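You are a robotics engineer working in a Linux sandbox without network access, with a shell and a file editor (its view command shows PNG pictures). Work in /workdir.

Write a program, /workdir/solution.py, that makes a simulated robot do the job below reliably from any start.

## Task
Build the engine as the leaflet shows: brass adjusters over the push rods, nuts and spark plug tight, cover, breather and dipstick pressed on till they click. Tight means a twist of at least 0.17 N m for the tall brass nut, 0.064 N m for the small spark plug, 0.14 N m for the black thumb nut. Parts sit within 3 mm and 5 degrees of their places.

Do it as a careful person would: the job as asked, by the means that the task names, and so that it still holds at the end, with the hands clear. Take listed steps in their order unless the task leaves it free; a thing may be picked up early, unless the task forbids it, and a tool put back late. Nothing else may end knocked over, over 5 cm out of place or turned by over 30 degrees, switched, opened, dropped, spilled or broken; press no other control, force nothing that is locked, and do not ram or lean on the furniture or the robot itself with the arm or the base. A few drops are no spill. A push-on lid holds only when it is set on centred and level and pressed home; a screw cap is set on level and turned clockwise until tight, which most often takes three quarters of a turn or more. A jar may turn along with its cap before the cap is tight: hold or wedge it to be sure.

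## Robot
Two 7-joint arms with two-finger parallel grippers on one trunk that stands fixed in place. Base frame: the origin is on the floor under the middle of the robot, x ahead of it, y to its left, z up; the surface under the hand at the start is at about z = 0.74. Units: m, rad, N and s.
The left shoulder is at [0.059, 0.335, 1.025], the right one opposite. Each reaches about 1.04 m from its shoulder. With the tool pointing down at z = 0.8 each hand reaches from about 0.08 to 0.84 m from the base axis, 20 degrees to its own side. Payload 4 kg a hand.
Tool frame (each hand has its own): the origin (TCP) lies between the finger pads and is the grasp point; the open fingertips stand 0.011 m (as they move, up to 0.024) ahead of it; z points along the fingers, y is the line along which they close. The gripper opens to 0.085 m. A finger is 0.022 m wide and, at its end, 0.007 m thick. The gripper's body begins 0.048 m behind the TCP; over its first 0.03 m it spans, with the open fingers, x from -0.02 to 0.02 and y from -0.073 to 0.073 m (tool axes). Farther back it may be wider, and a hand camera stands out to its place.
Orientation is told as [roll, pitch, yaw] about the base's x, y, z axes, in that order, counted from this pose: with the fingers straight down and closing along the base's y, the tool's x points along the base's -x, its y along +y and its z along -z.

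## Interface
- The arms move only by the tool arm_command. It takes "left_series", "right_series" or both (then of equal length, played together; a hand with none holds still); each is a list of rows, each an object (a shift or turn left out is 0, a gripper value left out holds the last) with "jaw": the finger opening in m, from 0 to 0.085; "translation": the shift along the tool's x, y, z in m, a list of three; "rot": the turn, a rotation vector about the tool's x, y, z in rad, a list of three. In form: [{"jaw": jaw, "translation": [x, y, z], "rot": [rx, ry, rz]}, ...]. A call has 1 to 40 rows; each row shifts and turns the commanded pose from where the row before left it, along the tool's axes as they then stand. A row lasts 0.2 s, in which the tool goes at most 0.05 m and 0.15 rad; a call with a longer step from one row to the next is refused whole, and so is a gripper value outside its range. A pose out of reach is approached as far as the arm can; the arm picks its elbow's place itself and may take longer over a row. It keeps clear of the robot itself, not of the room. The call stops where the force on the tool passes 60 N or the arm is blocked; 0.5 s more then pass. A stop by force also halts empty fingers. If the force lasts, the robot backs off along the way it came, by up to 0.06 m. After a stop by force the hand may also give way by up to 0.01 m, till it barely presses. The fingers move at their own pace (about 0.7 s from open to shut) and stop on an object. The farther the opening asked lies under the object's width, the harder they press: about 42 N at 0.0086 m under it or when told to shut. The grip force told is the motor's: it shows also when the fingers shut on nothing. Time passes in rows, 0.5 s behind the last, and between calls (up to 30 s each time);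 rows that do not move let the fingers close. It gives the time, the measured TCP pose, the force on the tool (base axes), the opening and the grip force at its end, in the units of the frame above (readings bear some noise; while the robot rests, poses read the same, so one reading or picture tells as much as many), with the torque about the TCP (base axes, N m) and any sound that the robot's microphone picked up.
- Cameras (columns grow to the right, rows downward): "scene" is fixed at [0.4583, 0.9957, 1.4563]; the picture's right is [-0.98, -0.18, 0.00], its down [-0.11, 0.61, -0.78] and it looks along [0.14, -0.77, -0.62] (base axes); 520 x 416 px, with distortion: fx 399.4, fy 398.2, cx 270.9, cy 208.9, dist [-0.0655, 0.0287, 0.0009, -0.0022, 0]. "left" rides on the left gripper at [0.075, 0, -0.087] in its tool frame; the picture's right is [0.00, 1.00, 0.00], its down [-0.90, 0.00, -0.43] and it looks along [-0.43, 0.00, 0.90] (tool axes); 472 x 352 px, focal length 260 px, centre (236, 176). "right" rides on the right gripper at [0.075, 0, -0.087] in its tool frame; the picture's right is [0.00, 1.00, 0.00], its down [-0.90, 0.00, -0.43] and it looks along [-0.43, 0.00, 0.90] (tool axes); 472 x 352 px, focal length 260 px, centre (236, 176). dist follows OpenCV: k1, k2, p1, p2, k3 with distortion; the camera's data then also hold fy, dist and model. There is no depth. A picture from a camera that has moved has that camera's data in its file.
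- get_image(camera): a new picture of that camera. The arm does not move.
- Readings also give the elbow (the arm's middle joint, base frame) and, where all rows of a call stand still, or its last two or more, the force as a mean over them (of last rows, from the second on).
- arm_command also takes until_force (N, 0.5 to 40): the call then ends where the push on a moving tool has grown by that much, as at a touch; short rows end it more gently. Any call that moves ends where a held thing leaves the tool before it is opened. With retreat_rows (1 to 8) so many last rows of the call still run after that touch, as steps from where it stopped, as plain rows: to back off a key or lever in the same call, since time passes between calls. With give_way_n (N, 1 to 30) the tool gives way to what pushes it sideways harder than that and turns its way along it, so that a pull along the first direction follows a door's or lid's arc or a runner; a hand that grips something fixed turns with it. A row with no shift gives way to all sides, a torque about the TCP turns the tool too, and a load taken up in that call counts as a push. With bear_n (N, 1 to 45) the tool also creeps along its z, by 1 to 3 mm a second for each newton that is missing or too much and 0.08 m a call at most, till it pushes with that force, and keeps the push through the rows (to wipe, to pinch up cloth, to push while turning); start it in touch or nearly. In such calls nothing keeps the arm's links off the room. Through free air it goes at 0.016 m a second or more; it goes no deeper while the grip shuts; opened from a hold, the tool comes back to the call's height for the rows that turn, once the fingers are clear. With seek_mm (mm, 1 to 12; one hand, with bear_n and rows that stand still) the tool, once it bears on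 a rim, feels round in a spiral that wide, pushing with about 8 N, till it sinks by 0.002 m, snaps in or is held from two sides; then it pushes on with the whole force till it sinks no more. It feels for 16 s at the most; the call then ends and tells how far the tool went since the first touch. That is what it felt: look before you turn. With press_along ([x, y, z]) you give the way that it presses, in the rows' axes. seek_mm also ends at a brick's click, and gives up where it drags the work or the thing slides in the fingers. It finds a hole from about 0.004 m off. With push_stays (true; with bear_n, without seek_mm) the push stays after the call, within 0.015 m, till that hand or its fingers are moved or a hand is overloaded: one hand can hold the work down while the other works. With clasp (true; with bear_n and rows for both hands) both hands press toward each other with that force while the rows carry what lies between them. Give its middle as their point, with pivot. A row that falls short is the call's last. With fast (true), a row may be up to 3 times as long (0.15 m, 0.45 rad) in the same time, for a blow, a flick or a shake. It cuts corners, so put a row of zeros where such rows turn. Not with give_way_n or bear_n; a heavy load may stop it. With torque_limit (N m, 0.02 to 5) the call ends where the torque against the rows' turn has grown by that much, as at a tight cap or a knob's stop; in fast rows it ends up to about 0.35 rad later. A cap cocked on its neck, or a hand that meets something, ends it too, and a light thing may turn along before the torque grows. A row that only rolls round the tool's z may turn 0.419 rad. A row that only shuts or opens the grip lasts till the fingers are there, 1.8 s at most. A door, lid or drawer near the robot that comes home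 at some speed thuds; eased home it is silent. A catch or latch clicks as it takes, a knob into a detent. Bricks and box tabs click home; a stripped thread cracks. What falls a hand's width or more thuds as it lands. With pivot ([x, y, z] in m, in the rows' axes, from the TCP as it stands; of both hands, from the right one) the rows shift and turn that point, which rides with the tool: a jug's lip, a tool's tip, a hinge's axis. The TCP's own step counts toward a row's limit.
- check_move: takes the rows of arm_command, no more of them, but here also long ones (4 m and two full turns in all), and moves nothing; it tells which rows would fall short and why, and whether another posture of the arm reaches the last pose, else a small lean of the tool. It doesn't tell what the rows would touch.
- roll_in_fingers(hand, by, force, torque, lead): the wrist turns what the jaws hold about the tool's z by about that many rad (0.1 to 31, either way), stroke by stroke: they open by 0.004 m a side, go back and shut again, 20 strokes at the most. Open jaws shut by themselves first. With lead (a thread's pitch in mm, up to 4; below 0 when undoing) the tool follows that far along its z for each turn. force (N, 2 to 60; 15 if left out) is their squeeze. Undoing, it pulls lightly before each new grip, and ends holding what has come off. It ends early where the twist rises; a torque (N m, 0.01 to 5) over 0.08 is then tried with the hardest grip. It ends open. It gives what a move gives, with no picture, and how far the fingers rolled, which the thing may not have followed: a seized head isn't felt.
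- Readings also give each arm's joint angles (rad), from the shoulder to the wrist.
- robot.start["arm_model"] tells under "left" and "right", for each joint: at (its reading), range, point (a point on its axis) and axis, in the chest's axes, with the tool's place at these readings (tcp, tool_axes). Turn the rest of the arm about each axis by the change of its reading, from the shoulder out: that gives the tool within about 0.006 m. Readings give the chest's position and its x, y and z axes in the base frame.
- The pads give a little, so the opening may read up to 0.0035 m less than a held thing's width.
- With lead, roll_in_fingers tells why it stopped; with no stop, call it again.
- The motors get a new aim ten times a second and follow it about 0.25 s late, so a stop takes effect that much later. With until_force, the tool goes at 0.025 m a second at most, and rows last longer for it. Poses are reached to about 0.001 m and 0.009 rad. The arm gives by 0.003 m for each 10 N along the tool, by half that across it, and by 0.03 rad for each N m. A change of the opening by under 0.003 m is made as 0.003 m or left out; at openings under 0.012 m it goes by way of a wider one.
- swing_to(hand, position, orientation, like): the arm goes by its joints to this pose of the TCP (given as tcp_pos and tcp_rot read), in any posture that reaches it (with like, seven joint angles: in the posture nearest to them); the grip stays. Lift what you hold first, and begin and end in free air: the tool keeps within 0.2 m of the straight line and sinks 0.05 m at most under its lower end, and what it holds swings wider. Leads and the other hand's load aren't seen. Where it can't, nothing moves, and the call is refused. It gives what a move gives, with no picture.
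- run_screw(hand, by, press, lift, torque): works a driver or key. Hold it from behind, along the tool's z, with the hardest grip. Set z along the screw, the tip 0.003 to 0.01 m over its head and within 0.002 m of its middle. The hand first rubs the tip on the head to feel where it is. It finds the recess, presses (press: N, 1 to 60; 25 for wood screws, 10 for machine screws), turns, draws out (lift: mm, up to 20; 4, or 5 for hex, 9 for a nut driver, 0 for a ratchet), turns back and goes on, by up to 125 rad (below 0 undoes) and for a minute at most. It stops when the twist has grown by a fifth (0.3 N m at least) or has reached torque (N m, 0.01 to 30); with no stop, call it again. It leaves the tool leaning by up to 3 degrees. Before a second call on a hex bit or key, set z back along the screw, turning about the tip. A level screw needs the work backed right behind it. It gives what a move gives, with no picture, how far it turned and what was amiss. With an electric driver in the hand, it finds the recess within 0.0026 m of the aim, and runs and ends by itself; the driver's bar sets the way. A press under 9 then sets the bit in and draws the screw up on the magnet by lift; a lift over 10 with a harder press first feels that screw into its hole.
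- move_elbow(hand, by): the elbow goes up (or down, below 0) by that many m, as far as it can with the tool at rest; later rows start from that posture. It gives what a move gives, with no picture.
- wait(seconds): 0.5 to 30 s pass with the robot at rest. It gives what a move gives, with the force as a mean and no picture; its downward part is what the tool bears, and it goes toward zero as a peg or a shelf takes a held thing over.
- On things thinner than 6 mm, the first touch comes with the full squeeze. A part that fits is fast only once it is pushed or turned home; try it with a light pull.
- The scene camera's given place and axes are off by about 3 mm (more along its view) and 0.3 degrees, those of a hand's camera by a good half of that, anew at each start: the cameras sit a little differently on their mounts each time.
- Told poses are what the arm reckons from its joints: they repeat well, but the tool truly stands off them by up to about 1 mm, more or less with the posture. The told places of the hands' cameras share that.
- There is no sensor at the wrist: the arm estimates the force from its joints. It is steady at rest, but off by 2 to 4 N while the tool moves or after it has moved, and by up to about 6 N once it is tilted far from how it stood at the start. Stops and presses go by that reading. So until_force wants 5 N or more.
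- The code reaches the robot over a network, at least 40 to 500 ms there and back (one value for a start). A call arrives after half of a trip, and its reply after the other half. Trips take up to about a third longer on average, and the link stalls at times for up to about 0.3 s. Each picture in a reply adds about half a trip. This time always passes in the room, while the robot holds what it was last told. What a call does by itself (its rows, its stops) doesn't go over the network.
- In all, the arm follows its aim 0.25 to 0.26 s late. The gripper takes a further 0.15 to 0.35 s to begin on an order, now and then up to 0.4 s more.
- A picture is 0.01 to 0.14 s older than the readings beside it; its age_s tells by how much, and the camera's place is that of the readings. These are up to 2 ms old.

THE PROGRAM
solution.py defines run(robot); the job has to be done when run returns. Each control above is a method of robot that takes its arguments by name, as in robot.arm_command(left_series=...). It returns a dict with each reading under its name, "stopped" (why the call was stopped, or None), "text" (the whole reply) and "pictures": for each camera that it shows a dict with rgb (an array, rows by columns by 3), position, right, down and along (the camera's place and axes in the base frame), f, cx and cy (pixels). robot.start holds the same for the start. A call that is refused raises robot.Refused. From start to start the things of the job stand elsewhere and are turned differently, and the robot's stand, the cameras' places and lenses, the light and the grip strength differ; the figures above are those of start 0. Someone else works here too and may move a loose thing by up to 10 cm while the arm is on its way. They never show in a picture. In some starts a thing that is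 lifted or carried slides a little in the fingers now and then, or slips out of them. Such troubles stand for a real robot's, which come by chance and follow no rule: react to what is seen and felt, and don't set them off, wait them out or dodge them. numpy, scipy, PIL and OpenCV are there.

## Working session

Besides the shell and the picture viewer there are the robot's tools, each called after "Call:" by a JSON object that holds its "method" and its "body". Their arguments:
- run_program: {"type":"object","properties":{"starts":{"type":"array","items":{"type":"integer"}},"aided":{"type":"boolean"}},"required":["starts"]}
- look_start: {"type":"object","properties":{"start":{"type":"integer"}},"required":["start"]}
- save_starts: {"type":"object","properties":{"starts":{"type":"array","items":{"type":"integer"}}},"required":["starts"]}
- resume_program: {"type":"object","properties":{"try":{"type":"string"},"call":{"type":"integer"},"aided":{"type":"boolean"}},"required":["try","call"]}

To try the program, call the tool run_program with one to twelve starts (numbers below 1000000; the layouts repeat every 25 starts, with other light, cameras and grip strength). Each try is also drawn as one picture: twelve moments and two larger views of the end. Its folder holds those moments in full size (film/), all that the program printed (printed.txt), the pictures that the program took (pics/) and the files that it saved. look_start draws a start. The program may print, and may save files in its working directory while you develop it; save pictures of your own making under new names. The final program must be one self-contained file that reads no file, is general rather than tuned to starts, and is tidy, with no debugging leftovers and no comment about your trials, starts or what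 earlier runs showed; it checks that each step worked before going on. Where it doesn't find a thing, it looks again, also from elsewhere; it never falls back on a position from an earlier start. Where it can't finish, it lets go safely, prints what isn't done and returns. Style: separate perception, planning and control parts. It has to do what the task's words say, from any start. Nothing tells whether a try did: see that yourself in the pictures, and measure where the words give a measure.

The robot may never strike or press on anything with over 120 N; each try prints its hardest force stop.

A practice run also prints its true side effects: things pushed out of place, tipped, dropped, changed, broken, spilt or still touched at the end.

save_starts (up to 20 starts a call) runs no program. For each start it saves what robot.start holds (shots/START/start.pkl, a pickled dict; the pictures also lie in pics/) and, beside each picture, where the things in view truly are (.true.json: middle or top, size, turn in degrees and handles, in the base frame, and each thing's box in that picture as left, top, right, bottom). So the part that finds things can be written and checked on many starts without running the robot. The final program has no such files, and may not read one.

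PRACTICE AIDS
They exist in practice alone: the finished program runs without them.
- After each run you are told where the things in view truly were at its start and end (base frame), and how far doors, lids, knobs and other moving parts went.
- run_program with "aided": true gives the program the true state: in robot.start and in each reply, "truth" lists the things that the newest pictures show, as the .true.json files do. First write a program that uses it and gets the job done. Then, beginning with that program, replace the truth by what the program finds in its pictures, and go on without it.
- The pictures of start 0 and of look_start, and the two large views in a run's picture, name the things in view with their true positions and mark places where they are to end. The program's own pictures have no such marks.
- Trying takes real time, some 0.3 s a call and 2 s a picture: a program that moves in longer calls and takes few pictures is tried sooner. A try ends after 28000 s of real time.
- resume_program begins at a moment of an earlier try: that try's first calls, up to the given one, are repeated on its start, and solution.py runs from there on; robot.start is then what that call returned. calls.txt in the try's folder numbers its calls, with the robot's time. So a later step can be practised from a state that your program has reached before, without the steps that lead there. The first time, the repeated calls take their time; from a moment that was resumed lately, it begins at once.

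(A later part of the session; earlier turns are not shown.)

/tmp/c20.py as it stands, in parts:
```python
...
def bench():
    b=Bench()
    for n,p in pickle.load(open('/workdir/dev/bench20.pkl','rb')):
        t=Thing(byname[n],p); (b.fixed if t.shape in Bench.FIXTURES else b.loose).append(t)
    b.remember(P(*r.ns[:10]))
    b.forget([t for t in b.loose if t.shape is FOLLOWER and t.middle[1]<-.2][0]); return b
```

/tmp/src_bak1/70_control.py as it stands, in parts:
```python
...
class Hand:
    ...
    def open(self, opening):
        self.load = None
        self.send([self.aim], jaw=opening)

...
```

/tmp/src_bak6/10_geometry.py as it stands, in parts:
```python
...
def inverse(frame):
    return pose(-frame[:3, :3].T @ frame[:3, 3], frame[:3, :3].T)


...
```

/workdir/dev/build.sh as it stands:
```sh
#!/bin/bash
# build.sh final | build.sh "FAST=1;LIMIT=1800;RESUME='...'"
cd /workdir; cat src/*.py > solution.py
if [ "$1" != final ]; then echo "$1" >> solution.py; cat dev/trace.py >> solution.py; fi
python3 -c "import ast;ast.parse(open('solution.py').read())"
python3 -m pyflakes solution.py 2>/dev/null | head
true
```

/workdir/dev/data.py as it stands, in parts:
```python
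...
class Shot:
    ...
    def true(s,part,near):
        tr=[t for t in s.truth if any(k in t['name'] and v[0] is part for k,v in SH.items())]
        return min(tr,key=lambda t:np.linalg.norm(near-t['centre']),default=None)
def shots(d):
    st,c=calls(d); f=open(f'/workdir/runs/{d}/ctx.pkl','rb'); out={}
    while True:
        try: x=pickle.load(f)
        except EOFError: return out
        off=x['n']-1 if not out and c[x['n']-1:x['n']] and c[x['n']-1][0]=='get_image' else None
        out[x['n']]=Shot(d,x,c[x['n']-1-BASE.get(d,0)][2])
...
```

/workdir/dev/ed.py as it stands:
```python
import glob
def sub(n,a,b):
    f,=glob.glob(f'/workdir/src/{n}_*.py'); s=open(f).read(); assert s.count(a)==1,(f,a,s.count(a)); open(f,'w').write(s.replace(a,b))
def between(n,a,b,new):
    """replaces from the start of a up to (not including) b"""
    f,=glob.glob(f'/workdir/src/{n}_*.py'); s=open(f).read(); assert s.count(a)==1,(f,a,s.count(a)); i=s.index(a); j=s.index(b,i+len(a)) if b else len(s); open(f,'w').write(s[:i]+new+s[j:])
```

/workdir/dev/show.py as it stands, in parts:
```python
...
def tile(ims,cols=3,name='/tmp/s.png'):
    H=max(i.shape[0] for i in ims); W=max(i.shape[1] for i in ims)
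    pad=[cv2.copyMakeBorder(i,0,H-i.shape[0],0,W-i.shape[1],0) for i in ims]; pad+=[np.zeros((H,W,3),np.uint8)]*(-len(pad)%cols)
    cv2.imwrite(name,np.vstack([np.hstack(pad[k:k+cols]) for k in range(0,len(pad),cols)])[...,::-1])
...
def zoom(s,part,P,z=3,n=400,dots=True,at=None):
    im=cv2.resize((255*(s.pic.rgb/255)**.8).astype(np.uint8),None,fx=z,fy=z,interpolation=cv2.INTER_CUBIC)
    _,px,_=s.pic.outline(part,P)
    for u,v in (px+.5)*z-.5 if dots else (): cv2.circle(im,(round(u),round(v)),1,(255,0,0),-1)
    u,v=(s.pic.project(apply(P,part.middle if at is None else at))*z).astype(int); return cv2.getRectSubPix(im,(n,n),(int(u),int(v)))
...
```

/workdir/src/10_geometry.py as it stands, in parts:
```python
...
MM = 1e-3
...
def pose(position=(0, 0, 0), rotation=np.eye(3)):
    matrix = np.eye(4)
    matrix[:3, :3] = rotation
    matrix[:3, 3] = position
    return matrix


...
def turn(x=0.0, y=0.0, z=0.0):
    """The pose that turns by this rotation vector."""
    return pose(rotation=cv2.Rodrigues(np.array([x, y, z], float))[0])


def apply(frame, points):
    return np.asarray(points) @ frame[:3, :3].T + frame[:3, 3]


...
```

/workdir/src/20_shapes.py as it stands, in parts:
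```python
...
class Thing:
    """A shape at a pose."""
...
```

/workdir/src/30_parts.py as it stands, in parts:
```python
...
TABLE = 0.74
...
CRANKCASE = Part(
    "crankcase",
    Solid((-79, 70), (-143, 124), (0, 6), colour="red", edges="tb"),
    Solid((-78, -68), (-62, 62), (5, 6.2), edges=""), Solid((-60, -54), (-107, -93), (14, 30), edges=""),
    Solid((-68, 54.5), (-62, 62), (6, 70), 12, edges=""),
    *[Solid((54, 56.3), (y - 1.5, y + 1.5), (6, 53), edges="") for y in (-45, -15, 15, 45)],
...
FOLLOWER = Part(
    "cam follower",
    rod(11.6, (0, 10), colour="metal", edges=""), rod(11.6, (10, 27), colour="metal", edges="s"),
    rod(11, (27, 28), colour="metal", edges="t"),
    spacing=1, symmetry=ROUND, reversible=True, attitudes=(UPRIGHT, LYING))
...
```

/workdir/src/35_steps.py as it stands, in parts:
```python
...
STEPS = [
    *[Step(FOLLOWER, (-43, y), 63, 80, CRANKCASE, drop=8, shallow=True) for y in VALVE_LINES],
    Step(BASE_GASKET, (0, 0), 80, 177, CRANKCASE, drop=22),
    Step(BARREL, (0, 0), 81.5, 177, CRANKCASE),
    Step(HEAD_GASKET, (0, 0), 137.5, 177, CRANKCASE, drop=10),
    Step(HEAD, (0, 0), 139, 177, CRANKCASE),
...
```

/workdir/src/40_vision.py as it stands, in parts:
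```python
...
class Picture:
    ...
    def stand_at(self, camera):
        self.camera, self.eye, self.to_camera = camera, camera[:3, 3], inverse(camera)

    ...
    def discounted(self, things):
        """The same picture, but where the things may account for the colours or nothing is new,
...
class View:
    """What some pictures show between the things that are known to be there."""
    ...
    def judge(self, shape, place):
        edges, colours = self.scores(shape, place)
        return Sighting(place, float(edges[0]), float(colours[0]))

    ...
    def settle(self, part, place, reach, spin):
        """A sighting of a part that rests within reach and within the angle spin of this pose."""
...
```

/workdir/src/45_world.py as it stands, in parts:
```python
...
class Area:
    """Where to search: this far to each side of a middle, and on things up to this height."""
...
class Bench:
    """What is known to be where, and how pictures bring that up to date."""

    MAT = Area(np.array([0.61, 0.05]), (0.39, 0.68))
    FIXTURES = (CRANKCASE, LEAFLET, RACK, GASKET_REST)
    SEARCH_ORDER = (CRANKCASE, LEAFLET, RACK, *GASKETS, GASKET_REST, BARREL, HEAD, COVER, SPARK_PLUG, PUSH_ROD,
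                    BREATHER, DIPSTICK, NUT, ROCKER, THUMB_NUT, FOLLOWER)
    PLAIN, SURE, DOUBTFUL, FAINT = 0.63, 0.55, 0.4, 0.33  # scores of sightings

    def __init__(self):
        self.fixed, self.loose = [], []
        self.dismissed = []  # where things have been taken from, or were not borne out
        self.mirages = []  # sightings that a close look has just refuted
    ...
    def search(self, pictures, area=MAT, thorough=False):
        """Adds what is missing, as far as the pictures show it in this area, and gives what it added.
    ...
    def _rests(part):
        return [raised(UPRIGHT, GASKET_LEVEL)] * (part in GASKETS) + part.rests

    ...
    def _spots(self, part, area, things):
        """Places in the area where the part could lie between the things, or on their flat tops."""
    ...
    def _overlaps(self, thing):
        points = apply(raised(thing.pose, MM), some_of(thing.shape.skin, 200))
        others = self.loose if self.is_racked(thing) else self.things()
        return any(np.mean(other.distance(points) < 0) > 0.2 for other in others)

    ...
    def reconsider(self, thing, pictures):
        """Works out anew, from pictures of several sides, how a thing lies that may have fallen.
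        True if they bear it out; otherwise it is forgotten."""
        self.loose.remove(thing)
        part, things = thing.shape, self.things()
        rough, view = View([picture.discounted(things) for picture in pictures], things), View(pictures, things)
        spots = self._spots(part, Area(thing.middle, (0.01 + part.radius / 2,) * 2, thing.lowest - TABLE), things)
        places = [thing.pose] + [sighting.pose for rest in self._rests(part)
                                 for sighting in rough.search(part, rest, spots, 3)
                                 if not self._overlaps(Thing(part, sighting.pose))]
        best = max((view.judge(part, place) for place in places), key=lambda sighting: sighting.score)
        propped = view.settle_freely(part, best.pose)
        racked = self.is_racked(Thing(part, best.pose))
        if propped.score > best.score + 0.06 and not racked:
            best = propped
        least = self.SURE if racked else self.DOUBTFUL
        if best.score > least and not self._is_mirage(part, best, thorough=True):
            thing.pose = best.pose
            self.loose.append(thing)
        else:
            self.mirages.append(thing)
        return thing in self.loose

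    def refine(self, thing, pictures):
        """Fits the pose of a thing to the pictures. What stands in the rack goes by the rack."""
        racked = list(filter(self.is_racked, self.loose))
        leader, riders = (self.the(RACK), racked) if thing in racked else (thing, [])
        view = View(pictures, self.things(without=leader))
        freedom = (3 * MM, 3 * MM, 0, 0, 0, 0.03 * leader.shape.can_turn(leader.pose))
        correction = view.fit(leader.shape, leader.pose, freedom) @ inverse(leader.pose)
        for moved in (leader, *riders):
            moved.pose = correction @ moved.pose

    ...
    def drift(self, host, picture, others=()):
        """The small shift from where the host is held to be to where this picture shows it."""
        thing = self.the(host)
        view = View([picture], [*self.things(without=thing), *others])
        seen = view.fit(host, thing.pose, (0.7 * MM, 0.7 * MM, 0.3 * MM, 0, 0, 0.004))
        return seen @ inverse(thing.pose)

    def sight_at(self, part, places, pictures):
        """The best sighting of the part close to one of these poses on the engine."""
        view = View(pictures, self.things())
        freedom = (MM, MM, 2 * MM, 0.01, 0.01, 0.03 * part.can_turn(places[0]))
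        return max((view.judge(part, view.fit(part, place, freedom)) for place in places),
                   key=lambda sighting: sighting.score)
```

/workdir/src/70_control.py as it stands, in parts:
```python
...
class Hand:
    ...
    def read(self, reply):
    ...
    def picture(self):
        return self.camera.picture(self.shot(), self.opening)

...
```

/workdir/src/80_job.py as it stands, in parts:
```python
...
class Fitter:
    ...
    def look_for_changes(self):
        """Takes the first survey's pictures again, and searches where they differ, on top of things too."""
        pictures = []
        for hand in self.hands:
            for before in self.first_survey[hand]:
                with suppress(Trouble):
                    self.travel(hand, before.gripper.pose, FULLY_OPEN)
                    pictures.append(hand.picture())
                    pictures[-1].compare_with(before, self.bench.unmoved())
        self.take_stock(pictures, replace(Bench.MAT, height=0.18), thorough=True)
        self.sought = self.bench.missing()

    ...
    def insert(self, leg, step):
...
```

```bash
cd /workdir; for r in 107 20; do echo == $r; sed -n '/DROP/,$p' runs/062_start$r/log.txt | grep -v "drift\|calibrate\|_tap\|  !\|refine" | cut -c1-190 | head -42; done
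```

```text
== 107
  62   156     DROP cam follower [517.6 110.3 870.1]-180/30
  63   161     TROUBLE in _fly Trouble the cam follower slipped out
  67   166   take_stock [528.2 111.2 740. ] h0 ['cam follower']
  67   166    search -> cam follower [662.7 166.5 740.0] tilt 0 T[137.7  64.5 -72. ] tilt 90/0
  78   187    reconsider -> False cam follower [662.7 166.5 740.0] moved [0. 0. 0.] score 0.09 T[137.7  64.5 -72. ] tilt 90/0
  78   187    search -> cam follower [662.9 165.9 745.8] tilt 90 T[150.8  69.3 -80.2] tilt 90/90
  87   202    reconsider -> False cam follower [662.9 165.9 745.8] moved [0. 0. 0.] score 0.04 T[150.8  69.3 -80.2] tilt 90/90
  87   202    search -> cam follower [682.6 -1.8 745.8] tilt 90 T[146.2 -95.7 -80.2] tilt 90/90
 102   244    reconsider -> False cam follower [682.6 -1.8 745.8] moved [0. 0. 0.] score 0.00 T[146.2 -95.7 -80.2] tilt 90/90
 108   260   take_stock [528.2 111.2 740. ] h0 ['cam follower']
 108   260    search -> cam follower [552.4 227.4 745.8] tilt 90 T[ 41.4 125.6 -80.2] tilt 90/90
 118   276    reconsider -> False cam follower [552.4 227.4 745.8] moved [0. 0. 0.] score 0.00 T[ 41.4 125.6 -80.2] tilt 90/90
 118   276    search -> cam follower [475.8 -34.8 745.8] tilt 90 T[ -58.6 -126.5  -80.2] tilt 90/90
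 134   317    reconsider -> False cam follower [475.8 -34.8 745.8] moved [0. 0. 0.] score 0.18 T[ -58.6 -126.5  -80.2] tilt 90/90
 139   332   take_stock [528.2 111.2 740. ] h0 ['cam follower']
 139   332   survey 
 173   392   take_stock [610.  50.] h0 ['cam follower']
 173   392    review -> cam follower lead 1.00 moved [ 0.3 -0.3  0. ] 0deg score 0.70 T[-0.6  0.1  0. ] tilt 0/0
 173   392    search -> cam follower [293.7 415.0 745.8] tilt 90 T[-224.4  325.2  -80.2] tilt 90/90
 182   417    reconsider -> False cam follower [293.7 415.0 745.8] moved [0. 0. 0.] score 0.11 T[-224.4  325.2  -80.2] tilt 90/90
 182   417    search -> cam follower [285.7 394.9 745.8] tilt 90 T[-232.8  305.3  -80.2] tilt 90/90
 192   443    reconsider -> False cam follower [285.7 394.9 745.8] moved [0. 0. 0.] score 0.11 T[-232.8  305.3  -80.2] tilt 90/90
 192   443    search -> cam follower [996.7 183.4 745.8] tilt 90 T[465.5  68.9 -80.2] tilt 90/90
 192   443    reconsider -> False cam follower [996.7 183.4 745.8] moved [0. 0. 0.] score 0.00 T[465.5  68.9 -80.2] tilt 90/90
 203   476   sight_at -> cam follower 0.54 (0.29/1.00) off [0.0 -0.0 -0.5](-0.0 -0.0 -0.0) T[ 1.8  8.3 -9.5] tilt 90/0
 203   476  is_in_place -> True
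 203   476 fit ===== 1 cam follower
 203   476   choose -> cam follower right [522.4 -247.9 780.0]-75/0 > [526.7 89.3 851.0]-75/0 final c2.8 w12 p14,5
 206   481   review -> cam follower lead 1.00 moved [-0.7 -0.   0. ] 0deg score 0.47 T[-1.3  0.1  0. ] tilt 0/0
 206   481   pick_up cam follower right [521.7 -247.9 780.0]-75/0 > [526.7 89.3 851.0]-75/0 final c2.8 w12 p14,5
 209   485    review -> cam follower lead 1.00 moved [0.9 0.  0. ] 0deg score 0.64 T[-0.4  0.1  0. ] tilt 0/0
 214   495    grasp -> w 12.0 off [-0.0 0.2 -70.8](-0.1 -0.0 0.1)
 214   495   insert 
 217   500    sight_load -> 0.52/1.00 mid [-0.2 -0.  -0. ] turn [-0.  0. -0.] T[-0.7 -0.5 -0.3] tilt 1/0
 221   506     TROUBLE in gauge Trouble something is in the way of the cam follower
 221   506  set_down [380.0 60.0 740.0](0.0 0.0 0.0)
 228   521   choose -> cam follower right [380.0 60.0 780.0]-75/0 > [526.7 89.3 851.0]-75/0 final c2.8 w12 p14,5
 231   524   review -> cam follower lead 1.00 moved [ 0.5 -0.2  0. ] 0deg score 0.58 T[ 0.5 -0.2  0. ] tilt 0/0
 231   524   pick_up cam follower right [380.5 59.8 780.0]-75/0 > [526.7 89.3 851.0]-75/0 final c2.8 w12 p14,5
 234   527    review -> cam follower lead 1.00 moved [-0.2  0.6  0. ] 0deg score 0.72 T[0.2 0.4 0. ] tilt 0/0
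 239   538    grasp -> w 11.6 off [0.2 -0.1 -71.5](-0.3 0.1 0.0)
 239   538   insert 
== 20
  62   158     DROP cam follower [518.3 61.4 870.2]-180/30
  63   163     TROUBLE in _fly Trouble the cam follower slipped out
  67   168   take_stock [525.5  61.4 740. ] h0 ['cam follower']
  67   168    review -> brass nut lead 1.00 moved [-0.7 -1.2  0. ] 4deg score 0.71 T[ 0.5  0.6 -0.1] tilt 90/90
  67   168    review -> thumb nut None moved [0. 0. 0.] 0deg score 0.28 T[1.4 0.6 0. ] tilt 0/0
  67   168    review -> cam follower lead 1.00 moved [-0.1 -1.5  0. ] 0deg score 0.66 T[0.1 0.5 0. ] tilt 0/0
  67   168    search -> thumb nut [594.5 164.5 750.8] tilt 90 T[162.7 356.1   3.8] tilt 0/90; cam follower [655.5 112.3 740.0] tilt 0 T[ -6.5 109.3   0. ] tilt 0/0
  78   195    reconsider -> False thumb nut [594.5 164.5 750.8] moved [0. 0. 0.] score 0.03 T[162.7 356.1   3.8] tilt 0/90
  87   208    reconsider -> False cam follower [655.5 112.3 740.0] moved [0. 0. 0.] score 0.00 T[ -6.5 109.3   0. ] tilt 0/0
  87   208    search -> cam follower [690.9 124.3 745.8] tilt 90 T[ 15.5 117.1  -8.2] tilt 0/90
  96   227    reconsider -> False cam follower [690.9 124.3 745.8] moved [0. 0. 0.] score 0.00 T[ 15.5 117.1  -8.2] tilt 0/90
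  96   227    search -> cam follower [670.1 22.0 745.8] tilt 90 T[10.1  5.2 -8.2] tilt 0/90
 109   262    reconsider -> False cam follower [670.1 22.0 745.8] moved [0. 0. 0.] score 0.05 T[10.1  5.2 -8.2] tilt 0/90
 114   277   take_stock [525.5  61.4 740. ] h0 ['cam follower', 'thumb nut']
 114   277    review -> cam follower lead 1.00 moved [ 0.7 -0.4  0. ] 0deg score 0.58 T[0.8 0.1 0. ] tilt 0/0
 114   277    review -> barrel lead 1.00 moved [ 2.8 -2.4  0. ] 0deg score 0.78 T[ 2.1 -0.7  0. ] tilt 0/0
 119   298   take_stock [525.5  61.4 740. ] h0 ['cam follower', 'thumb nut']
 119   298    review -> cam follower lead 1.00 moved [ 0. -0.  0.] 0deg score 0.58 T[0.8 0.1 0. ] tilt 0/0
 119   298    search -> cam follower [668.0 -36.4 740.0] tilt 0 T[  6.  -39.4   0. ] tilt 0/0
 130   329    reconsider -> False cam follower [668.0 -36.4 740.0] moved [0. 0. 0.] score 0.07 T[  6.  -39.4   0. ] tilt 0/0
 130   329   survey 
 162   388   take_stock [610.  50.] h0 ['cam follower', 'thumb nut']
 162   388    review -> cam follower lead 1.00 moved [ 0.1 -0.3  0. ] 0deg score 0.60 T[ 0.9 -0.1  0. ] tilt 0/0
 162   388    search -> thumb nut [435.4 -185.0 740.0] tilt 0 T[ 1.4 -0.   0. ] tilt 0/0; cam follower [397.1 519.2 745.8] tilt 90 T[-126.9  455.5  -80.2] tilt 90/90
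 173   427    reconsider -> True thumb nut [434.3 -184.6 740.0] moved [-1.1  0.5  0. ] score 0.77 T[0.3 0.4 0. ] tilt 0/0
 184   449    reconsider -> False cam follower [397.1 519.2 745.8] moved [0. 0. 0.] score 0.00 T[-126.9  455.5  -80.2] tilt 90/90
 184   449    search -> cam follower [428.0 531.0 745.8] tilt 90 T[-96.9 469.1 -80.2] tilt 90/90
 193   473    reconsider -> False cam follower [428.0 531.0 745.8] moved [0. 0. 0.] score 0.07 T[-96.9 469.1 -80.2] tilt 90/90
 193   473    search -> cam follower [1001.5 173.8 745.8] tilt 90 T[333.2 158.3  -8.2] tilt 0/90
 193   473    reconsider -> False cam follower [1001.5 173.8 745.8] moved [0. 0. 0.] score 0.00 T[333.2 158.3  -8.2] tilt 0/90
 205   506   sight_at -> cam follower 0.37 (0.14/0.97) off [-0.2 0.7 0.7](-0.0 -0.1 -0.0) T[-10.7  -6.8  -8.3] tilt 90/0
 205   506  is_in_place -> False
 205   506  look_for_changes 
 238   562   take_stock [610.  50.] h6 ['cam follower']
 238   562    review -> brass nut lead 1.00 moved [-1.7  1.2  0. ] 1deg score 0.58 T[ 0.8  0.9 -0.1] tilt 90/90
 238   562    review -> brass nut lead 1.00 moved [0.4 1.2 0. ] 5deg score 0.59 T[ 1.   1.5 -0.1] tilt 90/90
 238   562    review -> cam follower lead 1.00 moved [-0.8  2.1  0. ] 0deg score 0.66 T[0. 2. 0.] tilt 0/0
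 238   562    review -> barrel lead 1.00 moved [-2.   2.3  0. ] 0deg score 0.83 T[-0.5  1.5  0. ] tilt 0/0
 238   562    search -> cam follower [538.9 70.9 820.0] tilt 0 T[1.9 1.9 8. ] tilt 90/0
 249   591    reconsider -> True cam follower [551.6 67.6 825.8] moved [-1.1 -1.4 -8.2] score 0.64 T[ 0.8  0.5 -0.2] tilt 90/90
 249   591  look_for_changes -> missing [] real 694
 249   591   choose -> cam follower right [513.1 72.8 844.2]172/60 > [395.2 97.8 778.9]-75/-30 aside c14.5 w12 p5,14
```

```bash
cd /workdir; sed -n '/look_for_changes -> /,$p' runs/062_start20/log.txt | grep -v "drift\|calibrate\|_tap\|  !\|refine" | cut -c1-190 | head -12; echo; sed -n '/DROP/,$p' runs/062_start11/log.txt | grep -v "drift\|calibrate\|_tap\|  !\|refine" | cut -c1-190 | head -8; cat dev/ctxhook.py; ls runs/062_start107 | head -30; grep -n "STUDS =\|VALVE_LINES =" src/*.py; cat dev/unaided.py | head -40
```

```text
 249   591  look_for_changes -> missing [] real 694
 249   591   choose -> cam follower right [513.1 72.8 844.2]172/60 > [395.2 97.8 778.9]-75/-30 aside c14.5 w12 p5,14
 252   600   review -> cam follower lead 1.00 moved [ 0.9 -0.4  0. ] 3deg score 0.68 T[ 1.6  0.1 -0.2] tilt 90/90
 252   600   TROUBLE in carry Trouble there is no room to grip the cam follower
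 252   600   choose -> cam follower left [667.2 8.0 784.5]-150/0 > [524.9 55.6 855.5]75/0 final c4.6 w12 p14,5
 257   619   review -> cam follower lead 1.00 moved [ 0.1 -0.7  0. ] 0deg score 0.68 T[0.2 1.2 0. ] tilt 0/0
 257   619   pick_up cam follower left [667.4 7.2 784.5]-150/0 > [524.9 55.6 855.5]75/0 final c4.6 w12 p14,5
 260   623    review -> cam follower lead 1.00 moved [-0.2 -0.1  0. ] 0deg score 0.71 T[-0.1  1.1  0. ] tilt 0/0
 265   634    grasp -> w 12.0 off [0.1 0.1 -70.5](0.1 0.2 -0.1)
 265   634   insert 
 268   639    sight_load -> 0.52/1.00 mid [-0.1  0.  -0.1] turn [-0. -0.  0.] T[-1.2 -0.1  0.8] tilt 1/0
 273   648    gauge -> rim off 0.1

  59   133     DROP cam follower [516.1 210.0 872.7]-180/30
  60   138     TROUBLE in _fly Trouble the cam follower slipped out
  65   144   take_stock [526.6 209.2 740. ] h0 ['cam follower']
  65   144    search -> cam follower [667.3 269.5 740.0] tilt 0 T[-83.7  55.5   0. ] tilt 0/0
  76   163    reconsider -> False cam follower [667.3 269.5 740.0] moved [0. 0. 0.] score 0.06 T[-83.7  55.5   0. ] tilt 0/0
  76   163    search -> cam follower [668.5 111.6 740.0] tilt 0 T[ -82.5 -102.4    0. ] tilt 0/0
  85   178    reconsider -> False cam follower [668.5 111.6 740.0] moved [0. 0. 0.] score 0.11 T[ -82.5 -102.4    0. ] tilt 0/0
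  85   178    search -> cam follower [639.5 131.1 740.0] tilt 0 T[-111.5  -82.9    0. ] tilt 0/0
import sys as _sys
_CTX = open(globals().get('CTXFILE', 'ctx.pkl'), 'wb')
_pic0 = Hand.picture
def _ctx_picture(h):
    r = _pic0(h); f = _S['f']; fr = _sys._getframe(1); names = []
    while fr: names.append(fr.f_code.co_name); fr = fr.f_back
    ser = lambda ts: [(t.shape.name, t.pose.copy()) for t in ts]
    _pk.dump(dict(n=_S['n'], side=h.side, opening=h.opening, cam=dict(h.camera.__dict__), stack=[n for n in names if hasattr(Fitter, n)], step=f and min(len(STEPS) - len(f.to_do), len(STEPS) - 1),
                  load=h.load and (*ser([h.load])[0], h.load.pinch, h.load.down), fixed=f and ser(f.bench.fixed), loose=f and ser(f.bench.loose)), _CTX); _CTX.flush()
    return r
Hand.picture = _ctx_picture
calls.pkl
calls.txt
ctx.pkl
film
film.png
log.txt
pics
printed.txt
solution.py
state0.pkl
state1.pkl
src/30_parts.py:7:STUDS = [(x, y) for x in (30, -30) for y in (40, -40)]
src/30_parts.py:8:VALVE_LINES = (10.5, -10.5)
"""pictures of an untraced run"""
exec(open('/workdir/dev/show.py').read())
import glob,json,time
def raw(d):
    out={}
    for f in sorted(glob.glob(f'/workdir/runs/{d}/pics/*.png'),key=lambda f:int(f.split('/')[-1].split('_')[0])):
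        n,side=f.split('/')[-1][:-4].split('_')
        if int(n): out[int(n)]=(side,f)
    return out
def shot(f): return {**json.load(open(f[:-3]+'json')),'rgb':cv2.imread(f)[...,::-1].copy()}
TOLD={s.side:s.cam['told_mount'] for s in shots('051_start259').values()}
class Run:
    def __init__(r,d):
        r.raw=raw(d); r.ns=list(r.raw); r.cams={}
        for side in ('right','left'):
            ss=[shot(r.raw[n][1]) for n in r.ns[:10] if r.raw[n][0]==side]; c=r.cams[side]=Camera()
            c.calibrate(ss,[Picture(s).camera@inverse(TOLD[side]) for s in ss])
    def pic(r,n,w=.085): side,f=r.raw[n]; return r.cams[side].picture(shot(f),w)
def report(b,pics):
    for t in b.things():
        s=View(pics,b.things(t)).best_for(t.shape,t.pose).judge(t.shape,t.pose)
        print('  %-14s'%t.shape.name,t.middle*1e3,'up %.2f yaw %.0f'%(t.pose[2,2],yaw_of(t.pose)/DEG),'%.2f (%.2f/%.2f)'%(s.score,s.edges,s.colours))
    print('  missing',[p.name for p in b.missing().elements()])
```

```bash
cd /workdir; for r in runs/05[1-7]_start{12,14,18,20}; do [ -d $r ] && { echo $r; cat $r/printed.txt | head; grep -n "left the tool" $r/calls.txt | cut -c1-200; }; done; sed -n 55,70p runs/057_start20/calls.txt | cut -c1-200; grep -h -B4 "slipped out" runs/0[3-5]*/log.txt | grep -v DROP | grep "slipped out" | cut -c1-100 | sort -k5 | awk '{print $5}' | uniq -c
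```

```text
runs/052_start12
barrel: the barrel slipped out
brass nut: the fingers did not close on the brass nut as they should
rocker: the rocker slipped out
rocker: the rocker slipped out
runs/052_start14
head gasket: the head gasket slipped out
head gasket: the head gasket slipped out
brass nut: the fingers did not close on the brass nut as they should
runs/053_start18
barrel: the fingers did not close on the barrel as they should
rocker cover: the rocker cover slipped out
breather: the breather slipped out
runs/057_start20
cam follower: the cam follower slipped out
cam follower: the cam follower is not where it was
cam follower: the cam follower is not where it was
cam follower: no cam follower is in sight and within reach
cam follower: the fingers did not close on the cam follower as they should
cam follower: the cam follower is not where it was
cam follower: the cam follower is not where it was
cam follower: no cam follower is in sight and within reach
cam follower: the cam follower does not come up
Stopped: the cam follower could not be fitted. Not done: cam follower, base gasket, barrel, head gasket, cylinder head, brass nut, brass nut, brass nut, brass nut, spark plug, push rod, push rod, rocker, thumb nut, rocker cover, dipstick, breather.
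55 147.2 s arm_command
56 147.5 s get_image
57 148.9 s arm_command
58 152.3 s arm_command
59 153.9 s arm_command
60 155.5 s arm_command
61 157.7 s arm_command
62 158.1 s check_move
63 161.3 s arm_command
64 161.6 s check_move
65 164.6 s arm_command
66 164.9 s get_image
67 166.2 s check_move
68 172.6 s arm_command
69 172.9 s check_move
70 178.5 s arm_command
     46 _fly
      5 grasp
      2 insert
      4 pick_up
```

```bash
cd /workdir; export OMP_NUM_THREADS=1; cp -r src /tmp/src_before_rival; python3 - <<'EOF'
import sys; sys.path.insert(0,'dev')
from ed import *
sub(45,'''        part, things = thing.shape, self.things()
        rough, view = View([picture.discounted(things) for picture in pictures], things), View(pictures, things)
        spots = self._spots(part, Area(thing.middle, (0.01 + part.radius / 2,) * 2, thing.lowest - TABLE), things)
        places = [thing.pose] + [sighting.pose for rest in self._rests(part)
                                 for sighting in rough.search(part, rest, spots, 3)
                                 if not self._overlaps(Thing(part, sighting.pose))]
''','''        part, view = thing.shape, View(pictures, self.things())
        area = Area(thing.middle, (0.01 + part.radius / 2,) * 2, thing.lowest - TABLE)
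        places = [thing.pose, *self._guesses(part, self._rests(part), area, pictures)]
''')
sub(45,'''    def refine(self, thing, pictures):
''','''    def _guesses(self, part, rests, area, pictures):
        """A few likely poses of the part in this small area, for each of these ways to rest."""
        things = self.things()
        view, spots = View([picture.discounted(things) for picture in pictures], things), self._spots(part, area, things)
        return [sighting.pose for rest in rests for sighting in view.search(part, rest, spots, 3)
                if not self._overlaps(Thing(part, sighting.pose))]

    def refine(self, thing, pictures):
''')
s=open('src/45_world.py').read()
s+='''
    def toppled_score(self, part, point, pictures):
        """How well the pictures show the part lying on its side near this point of the engine."""
        rests = [rest for rest in part.rests if abs(rest[2, 2]) < 0.5]
        places = self._guesses(part, rests, Area(point, (0.02, 0.02), self.HIGHEST), pictures)
        return max((View(pictures, self.things()).judge(part, place).score for place in places), default=0)
'''
open('src/45_world.py','w').write(s)
sub(45,'''    FIXTURES = (CRANKCASE''','''    HIGHEST = 0.18  # over the mat, of the tops that a part may come to lie on
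    FIXTURES = (CRANKCASE''')
sub(80,'replace(Bench.MAT, height=0.18)','replace(Bench.MAT, height=Bench.HIGHEST)')
EOF
sed -n 1,40p dev/show.py | cut -c1-220; grep -n "sight_at" runs/062_start11/log.txt runs/061_start3/log.txt | cut -c1-150
```

```text
exec(open('/workdir/dev/data.py').read())
def tile(ims,cols=3,name='/tmp/s.png'):
    H=max(i.shape[0] for i in ims); W=max(i.shape[1] for i in ims)
    pad=[cv2.copyMakeBorder(i,0,H-i.shape[0],0,W-i.shape[1],0) for i in ims]; pad+=[np.zeros((H,W,3),np.uint8)]*(-len(pad)%cols)
    cv2.imwrite(name,np.vstack([np.hstack(pad[k:k+cols]) for k in range(0,len(pad),cols)])[...,::-1])
def near(s,part,xy): return min((t for t in s.loose if t.shape is part),key=lambda t:np.linalg.norm(t.middle[:2]-xy))
def first_survey(d):
    """Fitter, pictures of the first survey of a traced run"""
    st,c=calls(d)
    class R: Refused=KeyError; start=st
    f=Fitter(R()); pics=[]; got={h.side:([],[]) for h in f.hands}; H={h.side:h for h in f.hands}; truth=[st.get('truth')]
    for n,k,o in c:
        if 'left_tcp_pos' in o and n!='get_image': [h.read(o) for h in f.hands]
        if n=='get_image':
            got[k['camera']][0].append(dec(o)['pictures'][k['camera']]); got[k['camera']][1].append(H[k['camera']].pose); truth.append(o.get('truth'))
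            if sum(len(g[0]) for g in got.values())==10: break
    for h in f.hands: h.camera.calibrate(*got[h.side]); pics+=[h.camera.picture(s,.085) for s in got[h.side][0]]
    return f,pics,true_things(truth)
def zoom(s,part,P,z=3,n=400,dots=True,at=None):
    im=cv2.resize((255*(s.pic.rgb/255)**.8).astype(np.uint8),None,fx=z,fy=z,interpolation=cv2.INTER_CUBIC)
    _,px,_=s.pic.outline(part,P)
    for u,v in (px+.5)*z-.5 if dots else (): cv2.circle(im,(round(u),round(v)),1,(255,0,0),-1)
    u,v=(s.pic.project(apply(P,part.middle if at is None else at))*z).astype(int); return cv2.getRectSubPix(im,(n,n),(int(u),int(v)))
def held(s): return s.pic.gripper.pose@s.load.pose
runs/062_start11/log.txt:55: 198   381   sight_at -> cam follower 0.67 (0.45/1.00) off [-0.0 -0.1 -0.6](-0.0 -0.0 0.0) T[-0.4 -0.  -0.6] tilt 1/0
runs/062_start11/log.txt:71: 223   418   sight_at -> cam follower 0.62 (0.38/1.00) off [0.2 0.1 0.1](-0.0 -0.0 0.0) T[-0.2  0.2  0.1] tilt 1/0
runs/061_start3/log.txt:15:  59   153  sight_at -> cam follower 0.33 (0.14/0.79) off [0.2 -0.0 -0.4](-0.0 0.0 -0.0) T[-168.8   88.8   62.6] tilt 0/0
runs/061_start3/log.txt:32:  89   219   sight_at -> cam follower 0.27 (0.09/0.79) off [-0.2 -0.5 -0.9](0.0 -0.1 -0.0) T[63.7 32.4 70.1] tilt 90/0
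runs/061_start3/log.txt:58: 165   366   sight_at -> cam follower 0.52 (0.28/1.00) off [0.3 -0.2 0.2](-0.0 0.0 -0.0) T[ 0.3 -0.4  0.2] tilt 1/0
runs/061_start3/log.txt:64: 177   390   sight_at -> cam follower 0.68 (0.46/1.00) off [0.1 -0.3 -0.8](0.0 -0.0 -0.0) T[ 0.1 -0.4 -0.8] tilt 1/0
runs/061_start3/log.txt:70: 192   428  sight_at -> cam follower 0.39 (0.19/0.80) off [-0.1 -0.1 -0.7](0.0 -0.0 -0.0) T[ -0.1 -21.3  -0.7] tilt 1/0
runs/061_start3/log.txt:99: 246   515   sight_at -> cam follower 0.70 (0.49/1.00) off [-0.0 0.2 -0.1](-0.0 -0.0 -0.0) T[-0.  -1.  -0.1] tilt 1/0
runs/061_start3/log.txt:105: 259   543   sight_at -> cam follower 0.70 (0.49/1.00) off [0.1 -0.2 -0.5](0.0 0.1 -0.0) T[ 0.1 -1.3 -0.5] tilt 1/0
```

```bash
cd /workdir; export OMP_NUM_THREADS=1; cat dev/data.py | cut -c1-200 | head -30; cat > /tmp/t_riv.py <<'EOF'
exec(open('/workdir/dev/show.py').read())
import time
for d in ('062_start107','062_start20','062_start11','061_start3','061_start20'):
    S=[s for s in shots(d).values()]
    groups=[];prev=False
    for s in S:
        on='is_in_place' in s.stack
        if on and (not prev or len(groups[-1])==3): groups.append([])
        if on: groups[-1].append(s)
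        prev=on
    for g in groups:
        if len(g)<3: continue
        b=Bench(); b.fixed,b.loose=g[-1].fixed,g[-1].loose; step=g[-1].step if not isinstance(g[-1].step,(int,type(None))) else STEPS[g[-1].step or 0]
        if not b.fixed: continue
        seat=b.seat(step); pics=[s.pic for s in g]
        for p in pics: p.stand_at(inverse(b.drift(step.host,p,[Thing(step.part,seat)]))@p.camera)
        t=time.time()
        print(d,[s.n for s in g],'seated %.2f toppled %.2f'%(b.sight_at(step.part,[seat],pics).score,b.toppled_score(step.part,seat[:3,3],pics)),'%.1fs'%(time.time()-t))
EOF
dev/build.sh final; python3 /tmp/t_riv.py
```

```text
"""dataset of the pictures in traced runs, rebuilt with the current src"""
exec(open('/workdir/dev/replay.py').read()); loadsrc(globals()); exec(open('/workdir/dev/truthlib.py').read())
np.set_printoptions(suppress=True,precision=1,linewidth=200)
PARTS={p.name:p for p in Bench.SEARCH_ORDER}
class Shot:
    def __init__(s,d,x,o):
        s.d=d; s.__dict__.update(x); s.o=o; s.truth=o.get('truth') or []
        T=lambda l:[Thing(PARTS[n],P) for n,P in l or []]
        s.fixed,s.loose=T(s.fixed),T(s.loose); s.load=s.load and (Load(PARTS[s.load[0]],*s.load[1:]) if len(s.load)>2 else T([s.load])[0]); s.part=STEPS[s.step].part if s.step is not None else None
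    @cached_property
    def pic(s):
        c=Camera(); c.__dict__.update(s.cam); return c.picture(dec(s.o)['pictures'][s.side],s.opening)
    def bench(s):
        b=Bench(); b.fixed,b.loose=list(s.fixed),list(s.loose); return b
    def true(s,part,near):
        tr=[t for t in s.truth if any(k in t['name'] and v[0] is part for k,v in SH.items())]
        return min(tr,key=lambda t:np.linalg.norm(near-t['centre']),default=None)
def shots(d):
    st,c=calls(d); f=open(f'/workdir/runs/{d}/ctx.pkl','rb'); out={}
    while True:
        try: x=pickle.load(f)
        except EOFError: return out
        off=x['n']-1 if not out and c[x['n']-1:x['n']] and c[x['n']-1][0]=='get_image' else None
        out[x['n']]=Shot(d,x,c[x['n']-1-BASE.get(d,0)][2])
BASE={}
062_start107 [195, 198, 203] seated 0.54 toppled 0.53 0.9s
062_start20 [197, 202, 205] seated 0.37 toppled 0.66 0.9s
062_start11 [192, 195, 198] seated 0.67 toppled 0.54 0.9s
061_start3 [80, 86, 89] seated 0.27 toppled 0.46 0.9s
061_start3 [165, 169, 174] seated 0.65 toppled 0.53 0.9s
061_start3 [177, 182, 187] seated 0.36 toppled 0.48 0.9s
061_start3 [246, 251, 256] seated 0.69 toppled 0.53 0.9s
061_start20 [80, 85, 90] seated 0.33 toppled 0.66 0.9s
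061_start20 [298, 304, 309] seated 0.68 toppled 0.53 0.9s
061_start20 [314, 317, 322] seated 0.23 toppled 0.52 0.9s
```

```bash
cd /workdir; export OMP_NUM_THREADS=1; cat > /tmp/t_riv2.py <<'EOF'
exec(open('/workdir/dev/show.py').read())
S=shots('062_start107'); g=[S[n] for n in (195,198,203)]
b=g[-1].bench(); step=STEPS[0]; seat=b.seat(step); pics=[s.pic for s in g]
for p in pics: p.stand_at(inverse(b.drift(step.host,p,[Thing(step.part,seat)]))@p.camera)
v=View(pics,b.things())
pl=b._guesses(FOLLOWER,[r for r in FOLLOWER.rests if abs(r[2,2])<.5],Area(seat[:3,3],(.02,.02),.18),pics)
for P in pl: s=v.judge(FOLLOWER,P); print(apply(P,FOLLOWER.middle)*1e3,P[:3,2],s.score,s.edges,s.colours)
t=g[-1].true(FOLLOWER,seat[:3,3]); print(t)
best=max((v.settle(FOLLOWER,pose(np.array(t['centre'])-(turn(z=y)@FOLLOWER.rests[-1])[:3,:3]@FOLLOWER.middle,(turn(z=y)@FOLLOWER.rests[-1])[:3,:3]),3*MM,.2) for y in np.arange(12)*math.pi/12),key=lambda s:s.score)
print('true',best.score,best.edges,best.colours,apply(best.pose,FOLLOWER.middle)*1e3,best.pose[:3,2])
tile([zoom(s,FOLLOWER,pl[0],z=4) for s in g]+[zoom(s,FOLLOWER,best.pose,z=4) for s in g])
EOF
python3 /tmp/t_riv2.py; sed -n '/^class View/,/def identify/p' src/40_vision.py
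```

```text
[529.9 116.  825.8] [-0.4 -0.9  0. ] 0.528155094260499 0.2812395881204044 0.9918511311213175
[523.5  91.8 825.8] [-1.  0.  0.] 0.49014436453349763 0.2550484534890894 0.9419445395469666
[531.8  90.3 825.8] [-1.   0.2  0. ] 0.47495263394592296 0.2275624018843456 0.9912885548062407
{'name': 'cam follower', 'centre': [0.525, 0.102, 0.826], 'size': [0.012, 0.012, 0.028], 'yaw': -9.0, 'tilt': 90, 'foot_top_z': [0.819, 0.833]}
true 0.6830052423689623 0.471729933157475 0.988905151685079 [525.5 102.3 826. ] [-0.2 -1.   0. ]
class View:
    """What some pictures show between the things that are known to be there."""

    def __init__(self, pictures, things=()):
        self.pictures, self.things = list(pictures), list(things)

    def scores(self, shape, place, shifts=np.zeros((1, 3))):
        """How well the edges and how well the colours match after each of the shifts."""
        means = []
        for measure in (Picture.edge_scores, Picture.colour_scores):
            results = [measure(picture, shape, place, shifts, self.things) for picture in self.pictures]
            total = sum((scores * count for scores, count in results), np.zeros(len(shifts)))
            means.append(total / max(sum(count for _, count in results), 1))
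        return means

    def judge(self, shape, place):
        edges, colours = self.scores(shape, place)
        return Sighting(place, float(edges[0]), float(colours[0]))

    def best_of(self, shape, places, shifts, costs=0.0):
        """The best match among the poses after any of the shifts."""
        best = []
        for place in places:
            edges, colours = self.scores(shape, place, shifts)
            totals = edges + 0.5 * colours - costs
            best.append((totals.max(), shift(*shifts[totals.argmax()]) @ place))
        return max(best, key=lambda pair: pair[0])[1]

    def fit(self, shape, guess, freedom, about=None, reaches=(3, 2, 1.5, 1.5)):
        """Moves the shape from the guess until its edges lie on those of the pictures.

        freedom is the spread allowed in three shifts and three turns, in the axes of about
        (by default the base's, at the shape's middle); 0 holds that one fixed.
        """
        about = shift(*apply(guess, shape.middle)) if about is None else about
        held, spread = inverse(about) @ guess, np.array(freedom, float)
        basis = np.diag(spread)[spread > 0]

        def placed(values):
            twist = values @ basis
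            return about @ shift(*twist[:3]) @ turn(*twist[3:]) @ held

        values = np.zeros(len(basis))
        for reach in reaches:
            nudged = [placed(values + 0.01 * nudge) for nudge in np.eye(len(basis))]
            slopes, offsets, clarity = self._edge_offsets(shape, placed(values), nudged, reach)
            slopes, step = slopes / 0.01, np.zeros(len(basis))
            for _ in range(4):
                weights = clarity / (1 + ((offsets - slopes @ step) / (0.4 * reach)) ** 2) ** 2
                step = np.linalg.solve(slopes.T * weights @ slopes + np.eye(len(basis)),
                                       slopes.T @ (weights * offsets) - values)
            values = values + step
        return placed(values)

    def _edge_offsets(self, shape, place, nudged, reach):
        """For each edge point: how far each nudged pose moves it, and the edge found near it."""
        rows = [(np.zeros((0, len(nudged))), np.zeros(0), np.zeros(0))]
        for picture in self.pictures:
            points, pixels, normals = picture.outline(shape, place, self.things)
            if len(points):
                moved = np.array([picture.project(apply(other, points)) - pixels for other in nudged])
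                rows.append((np.sum(moved * normals, 2).T, *picture.nearest_edges(pixels, normals, reach)))
        return [np.concatenate(column) for column in zip(*rows)]

    def best_for(self, part, place, count=3):
        """The view through those of its pictures that show the part fullest and closest."""
        middle = apply(place, part.middle)

        def worth(picture):
            return picture.share_of(part, place, self.things) / np.linalg.norm(picture.eye - middle)

        return View(sorted(self.pictures, key=worth, reverse=True)[:count], self.things)

    def settle(self, part, place, reach, spin):
        """A sighting of a part that rests within reach and within the angle spin of this pose."""
        turns = part.can_turn(place)
        while True:
            middle, step = apply(place, part.middle), max(reach / 7, 0.6 * MM)
            angles = np.linspace(-spin, spin, 5) if turns else [0]
            places = [spun(place, angle, middle) for angle in angles]
            place = self.best_of(part, places, grid([reach] * 2, step))
            if reach < 7 * MM and (spin < 0.15 or not turns):
                break
            reach, spin = reach / 2, spin / 2.5
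        return self.judge(part, self.fit(part, place, (3 * MM, 3 * MM, 0, 0, 0, 0.05 * turns)))

    def settle_freely(self, part, place):
        """A sighting of a part that may lie on something, and so be higher than at this pose, and tilted."""
        for reach, tilt in ((6 * MM, 6 * DEG), (3 * MM, 3 * DEG), (1.5 * MM, 1.5 * DEG)):
            middle = apply(place, part.middle)
            places = [shift(*middle) @ turn(*lean) @ shift(*-middle) @ place for lean in grid((tilt, tilt), tilt)]
            place = self.best_of(part, places, grid([reach] * 3, reach / 3))
        place = self.fit(part, place, (2 * MM, 2 * MM, 2 * MM, 0.03, 0.03, 0.05))
        return self.judge(part, raised(place, max(TABLE - Thing(part, place).lowest, 0)))

    def candidates(self, part, rest, spots, most):
        """Rough poses, the likeliest first, for the part lying like rest on one of the spots:
        its colours show inside its outline, and the mat outside."""
        points, colours, halo = part.seen_from_above(rest)
        main = np.bincount(colours).argmax()
        own = points[colours == main]
        anchor = own[np.argmin(np.linalg.norm(own - own.mean(0), axis=1) + 1.2 * np.maximum(own[:, 2] - 0.06, 0))]
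        centring = shift(-anchor[0], -anchor[1], 0)
        seen = self._matches(spots + UP * anchor[2], main)
        likely = np.nansum(seen, 0) > 0.3 * np.maximum(np.isfinite(seen).sum(0), 1)
        spots, shown = spots[likely], np.isfinite(seen[:, likely])
        if not len(spots):
            return []
        count = max(24, round(part.radius / (5 * MM))) if part.can_turn(rest) else 1
        frames = [turn(z=2 * math.pi * k / count) @ centring for k in range(count)]
        scores = np.array([self._mean_match(spots, shown, apply(frame, points), colours)
                           * self._mean_match(spots, shown, apply(frame, halo), COLOUR_NUMBERS["mat"])
                           for frame in frames])
        found = []
        while len(found) < most and scores.max() > 0.15:
            row, column = np.unravel_index(scores.argmax(), scores.shape)
            found.append(shift(*spots[column]) @ frames[row] @ rest)
            scores[:, np.linalg.norm(spots - spots[column], axis=1) < min(0.5 * part.radius, 0.04)] = 0
        return found

    def _matches(self, points, colour):
        """For each picture and point, how well it has the colour; not a number where it is hidden."""
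        matches = np.reshape([picture.look_up(picture.colour_maps, colour, points) for picture in self.pictures],
                             (len(self.pictures), len(points)))
        promising = (matches > 0.4).any(0)
        for picture, row in zip(self.pictures, matches):
            shown = promising.copy()
            shown[promising] = picture.shows(points[promising], self.things)
            row[~shown] = np.nan
        return matches

    def _mean_match(self, spots, shown, offsets, colours):
        """For each spot, how well the points round it have their colours in the pictures that show it."""
        total, count = np.zeros(len(spots)), np.full(len(spots), 0.3 * len(offsets))
        for picture, mask in zip(self.pictures, shown):
            probes = spots[mask, None] + offsets
            inside = picture.frames(probes)
            total[mask] += np.sum(picture.look_up(picture.colour_maps, colours, probes) * inside, 1)
            count[mask] += inside.sum(1)
        return total / count

    def search(self, part, rest, spots, most):
        """Sightings, one by one, of the part lying like rest on one of the spots."""
        for rough in self.candidates(part, rest, spots, most):
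            yield self.best_for(part, rough).home_in(part, rough, min(3 * MM + part.radius / 4, 0.025))

    def home_in(self, part, rough, reach):
        """Identifies the part. A large one may be out of reach at first, so that is repeated while it helps."""
        sighting = self.identify(part, rough, reach)
        while part.radius > 0.06 and sighting.score > 0.25:
            better = self.identify(part, sighting.pose, reach)
            if better.score < sighting.score + 0.02:
                break
            sighting = better
        return sighting

    def identify(self, part, rough, reach):
```

View /tmp/s.png

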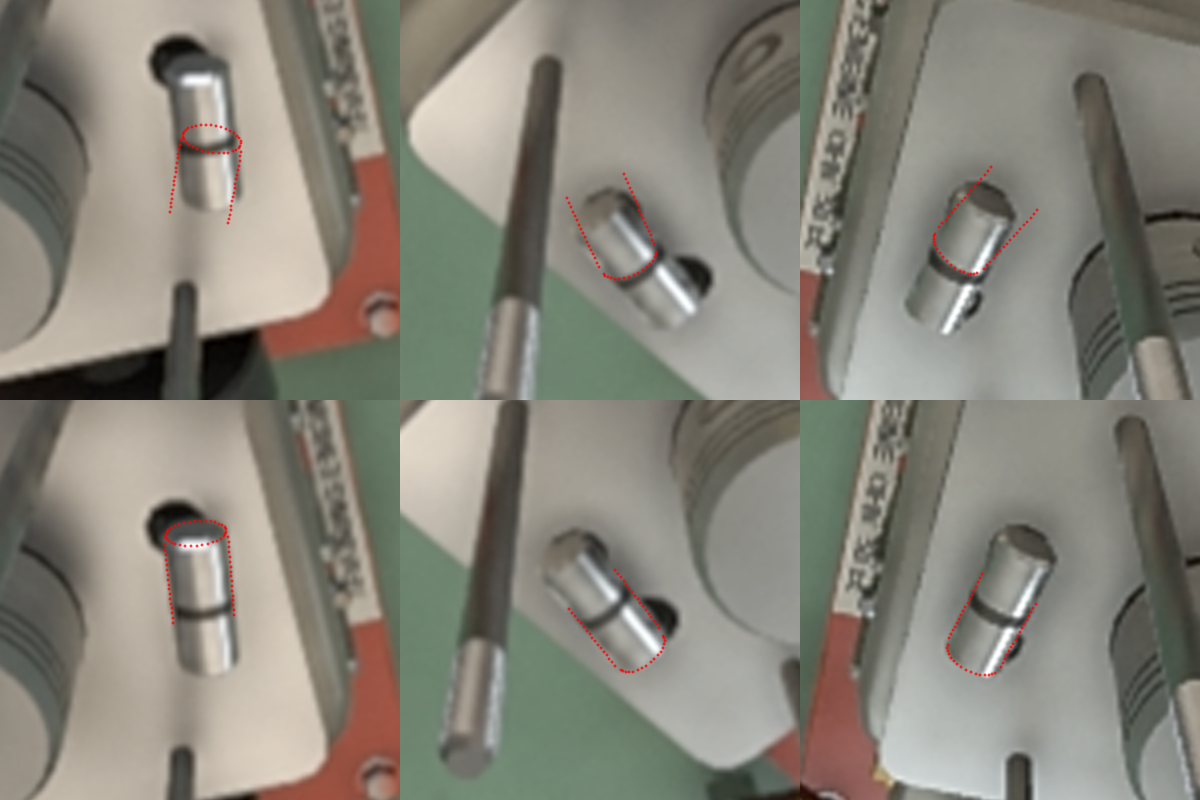

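```bash
cd /workdir; python3 - <<'EOF'
import re,glob,collections
D=collections.defaultdict(list)
for f in sorted(glob.glob('runs/0[3-6]*/log.txt')):
    L=open(f).read().split('\n')
    for i,l in enumerate(L):
        m=re.search(r'sight_at -> (.*?) (\d\.\d\d) \((\S+)/(\S+)\).* T\[(.*?)\] tilt (\d+)/',l)
        if m:
            e=[float(x) for x in m[5].split()]
            ok=max(map(abs,e))<4 and int(m[6])<8 or m[1]=='barrel' and max(map(abs,e))<4
            D[m[1],ok].append(float(m[2]))
for k in sorted(D): v=sorted(D[k]); print(k,len(v),v[:7] if k[1] else v[-5:],'med',v[len(v)//2])
EOF
```

```text
('barrel', False) 14 [0.04, 0.05, 0.05, 0.08, 0.09] med 0.04
('barrel', True) 17 [0.55, 0.83, 0.84, 0.84, 0.84, 0.85, 0.85] med 0.86
('base gasket', False) 26 [0.47, 0.48, 0.49, 0.67, 0.75] med 0.43
('base gasket', True) 19 [0.85, 0.85, 0.85, 0.86, 0.86, 0.86, 0.86] med 0.87
('brass nut', False) 9 [0.0, 0.0, 0.0, 0.0, 0.87] med 0.0
('brass nut', True) 59 [0.79, 0.81, 0.82, 0.82, 0.83, 0.83, 0.83] med 0.87
('breather', True) 5 [0.78, 0.82, 0.83, 0.84, 0.86] med 0.83
('cam follower', False) 18 [0.61, 0.62, 0.7, 0.8, 0.87] med 0.49
('cam follower', True) 63 [0.43, 0.49, 0.5, 0.5, 0.51, 0.51, 0.52] med 0.68
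('cylinder head', False) 3 [0.08, 0.09, 0.1] med 0.09
('cylinder head', True) 16 [0.72, 0.73, 0.79, 0.8, 0.8, 0.8, 0.8] med 0.81
('dipstick', True) 1 [0.89] med 0.89
('head gasket', False) 4 [0.0, 0.0, 0.0, 0.0] med 0.0
('head gasket', True) 17 [0.84, 0.85, 0.85, 0.86, 0.86, 0.87, 0.87] med 0.88
('push rod', False) 8 [0.19, 0.21, 0.21, 0.23, 0.24] med 0.21
('push rod', True) 31 [0.0, 0.32, 0.38, 0.42, 0.43, 0.46, 0.49] med 0.55
('rocker', True) 11 [0.61, 0.63, 0.67, 0.67, 0.67, 0.68, 0.68] med 0.68
('rocker cover', True) 10 [0.88, 0.88, 0.9, 0.92, 0.92, 0.92, 0.92] med 0.92
('spark plug', False) 1 [0.41] med 0.41
('spark plug', True) 14 [0.63, 0.74, 0.74, 0.74, 0.75, 0.76, 0.77] med 0.78
('thumb nut', False) 4 [0.6, 0.62, 0.64, 0.67] med 0.64
('thumb nut', True) 6 [0.56, 0.59, 0.62, 0.63, 0.67, 0.67] med 0.63
```

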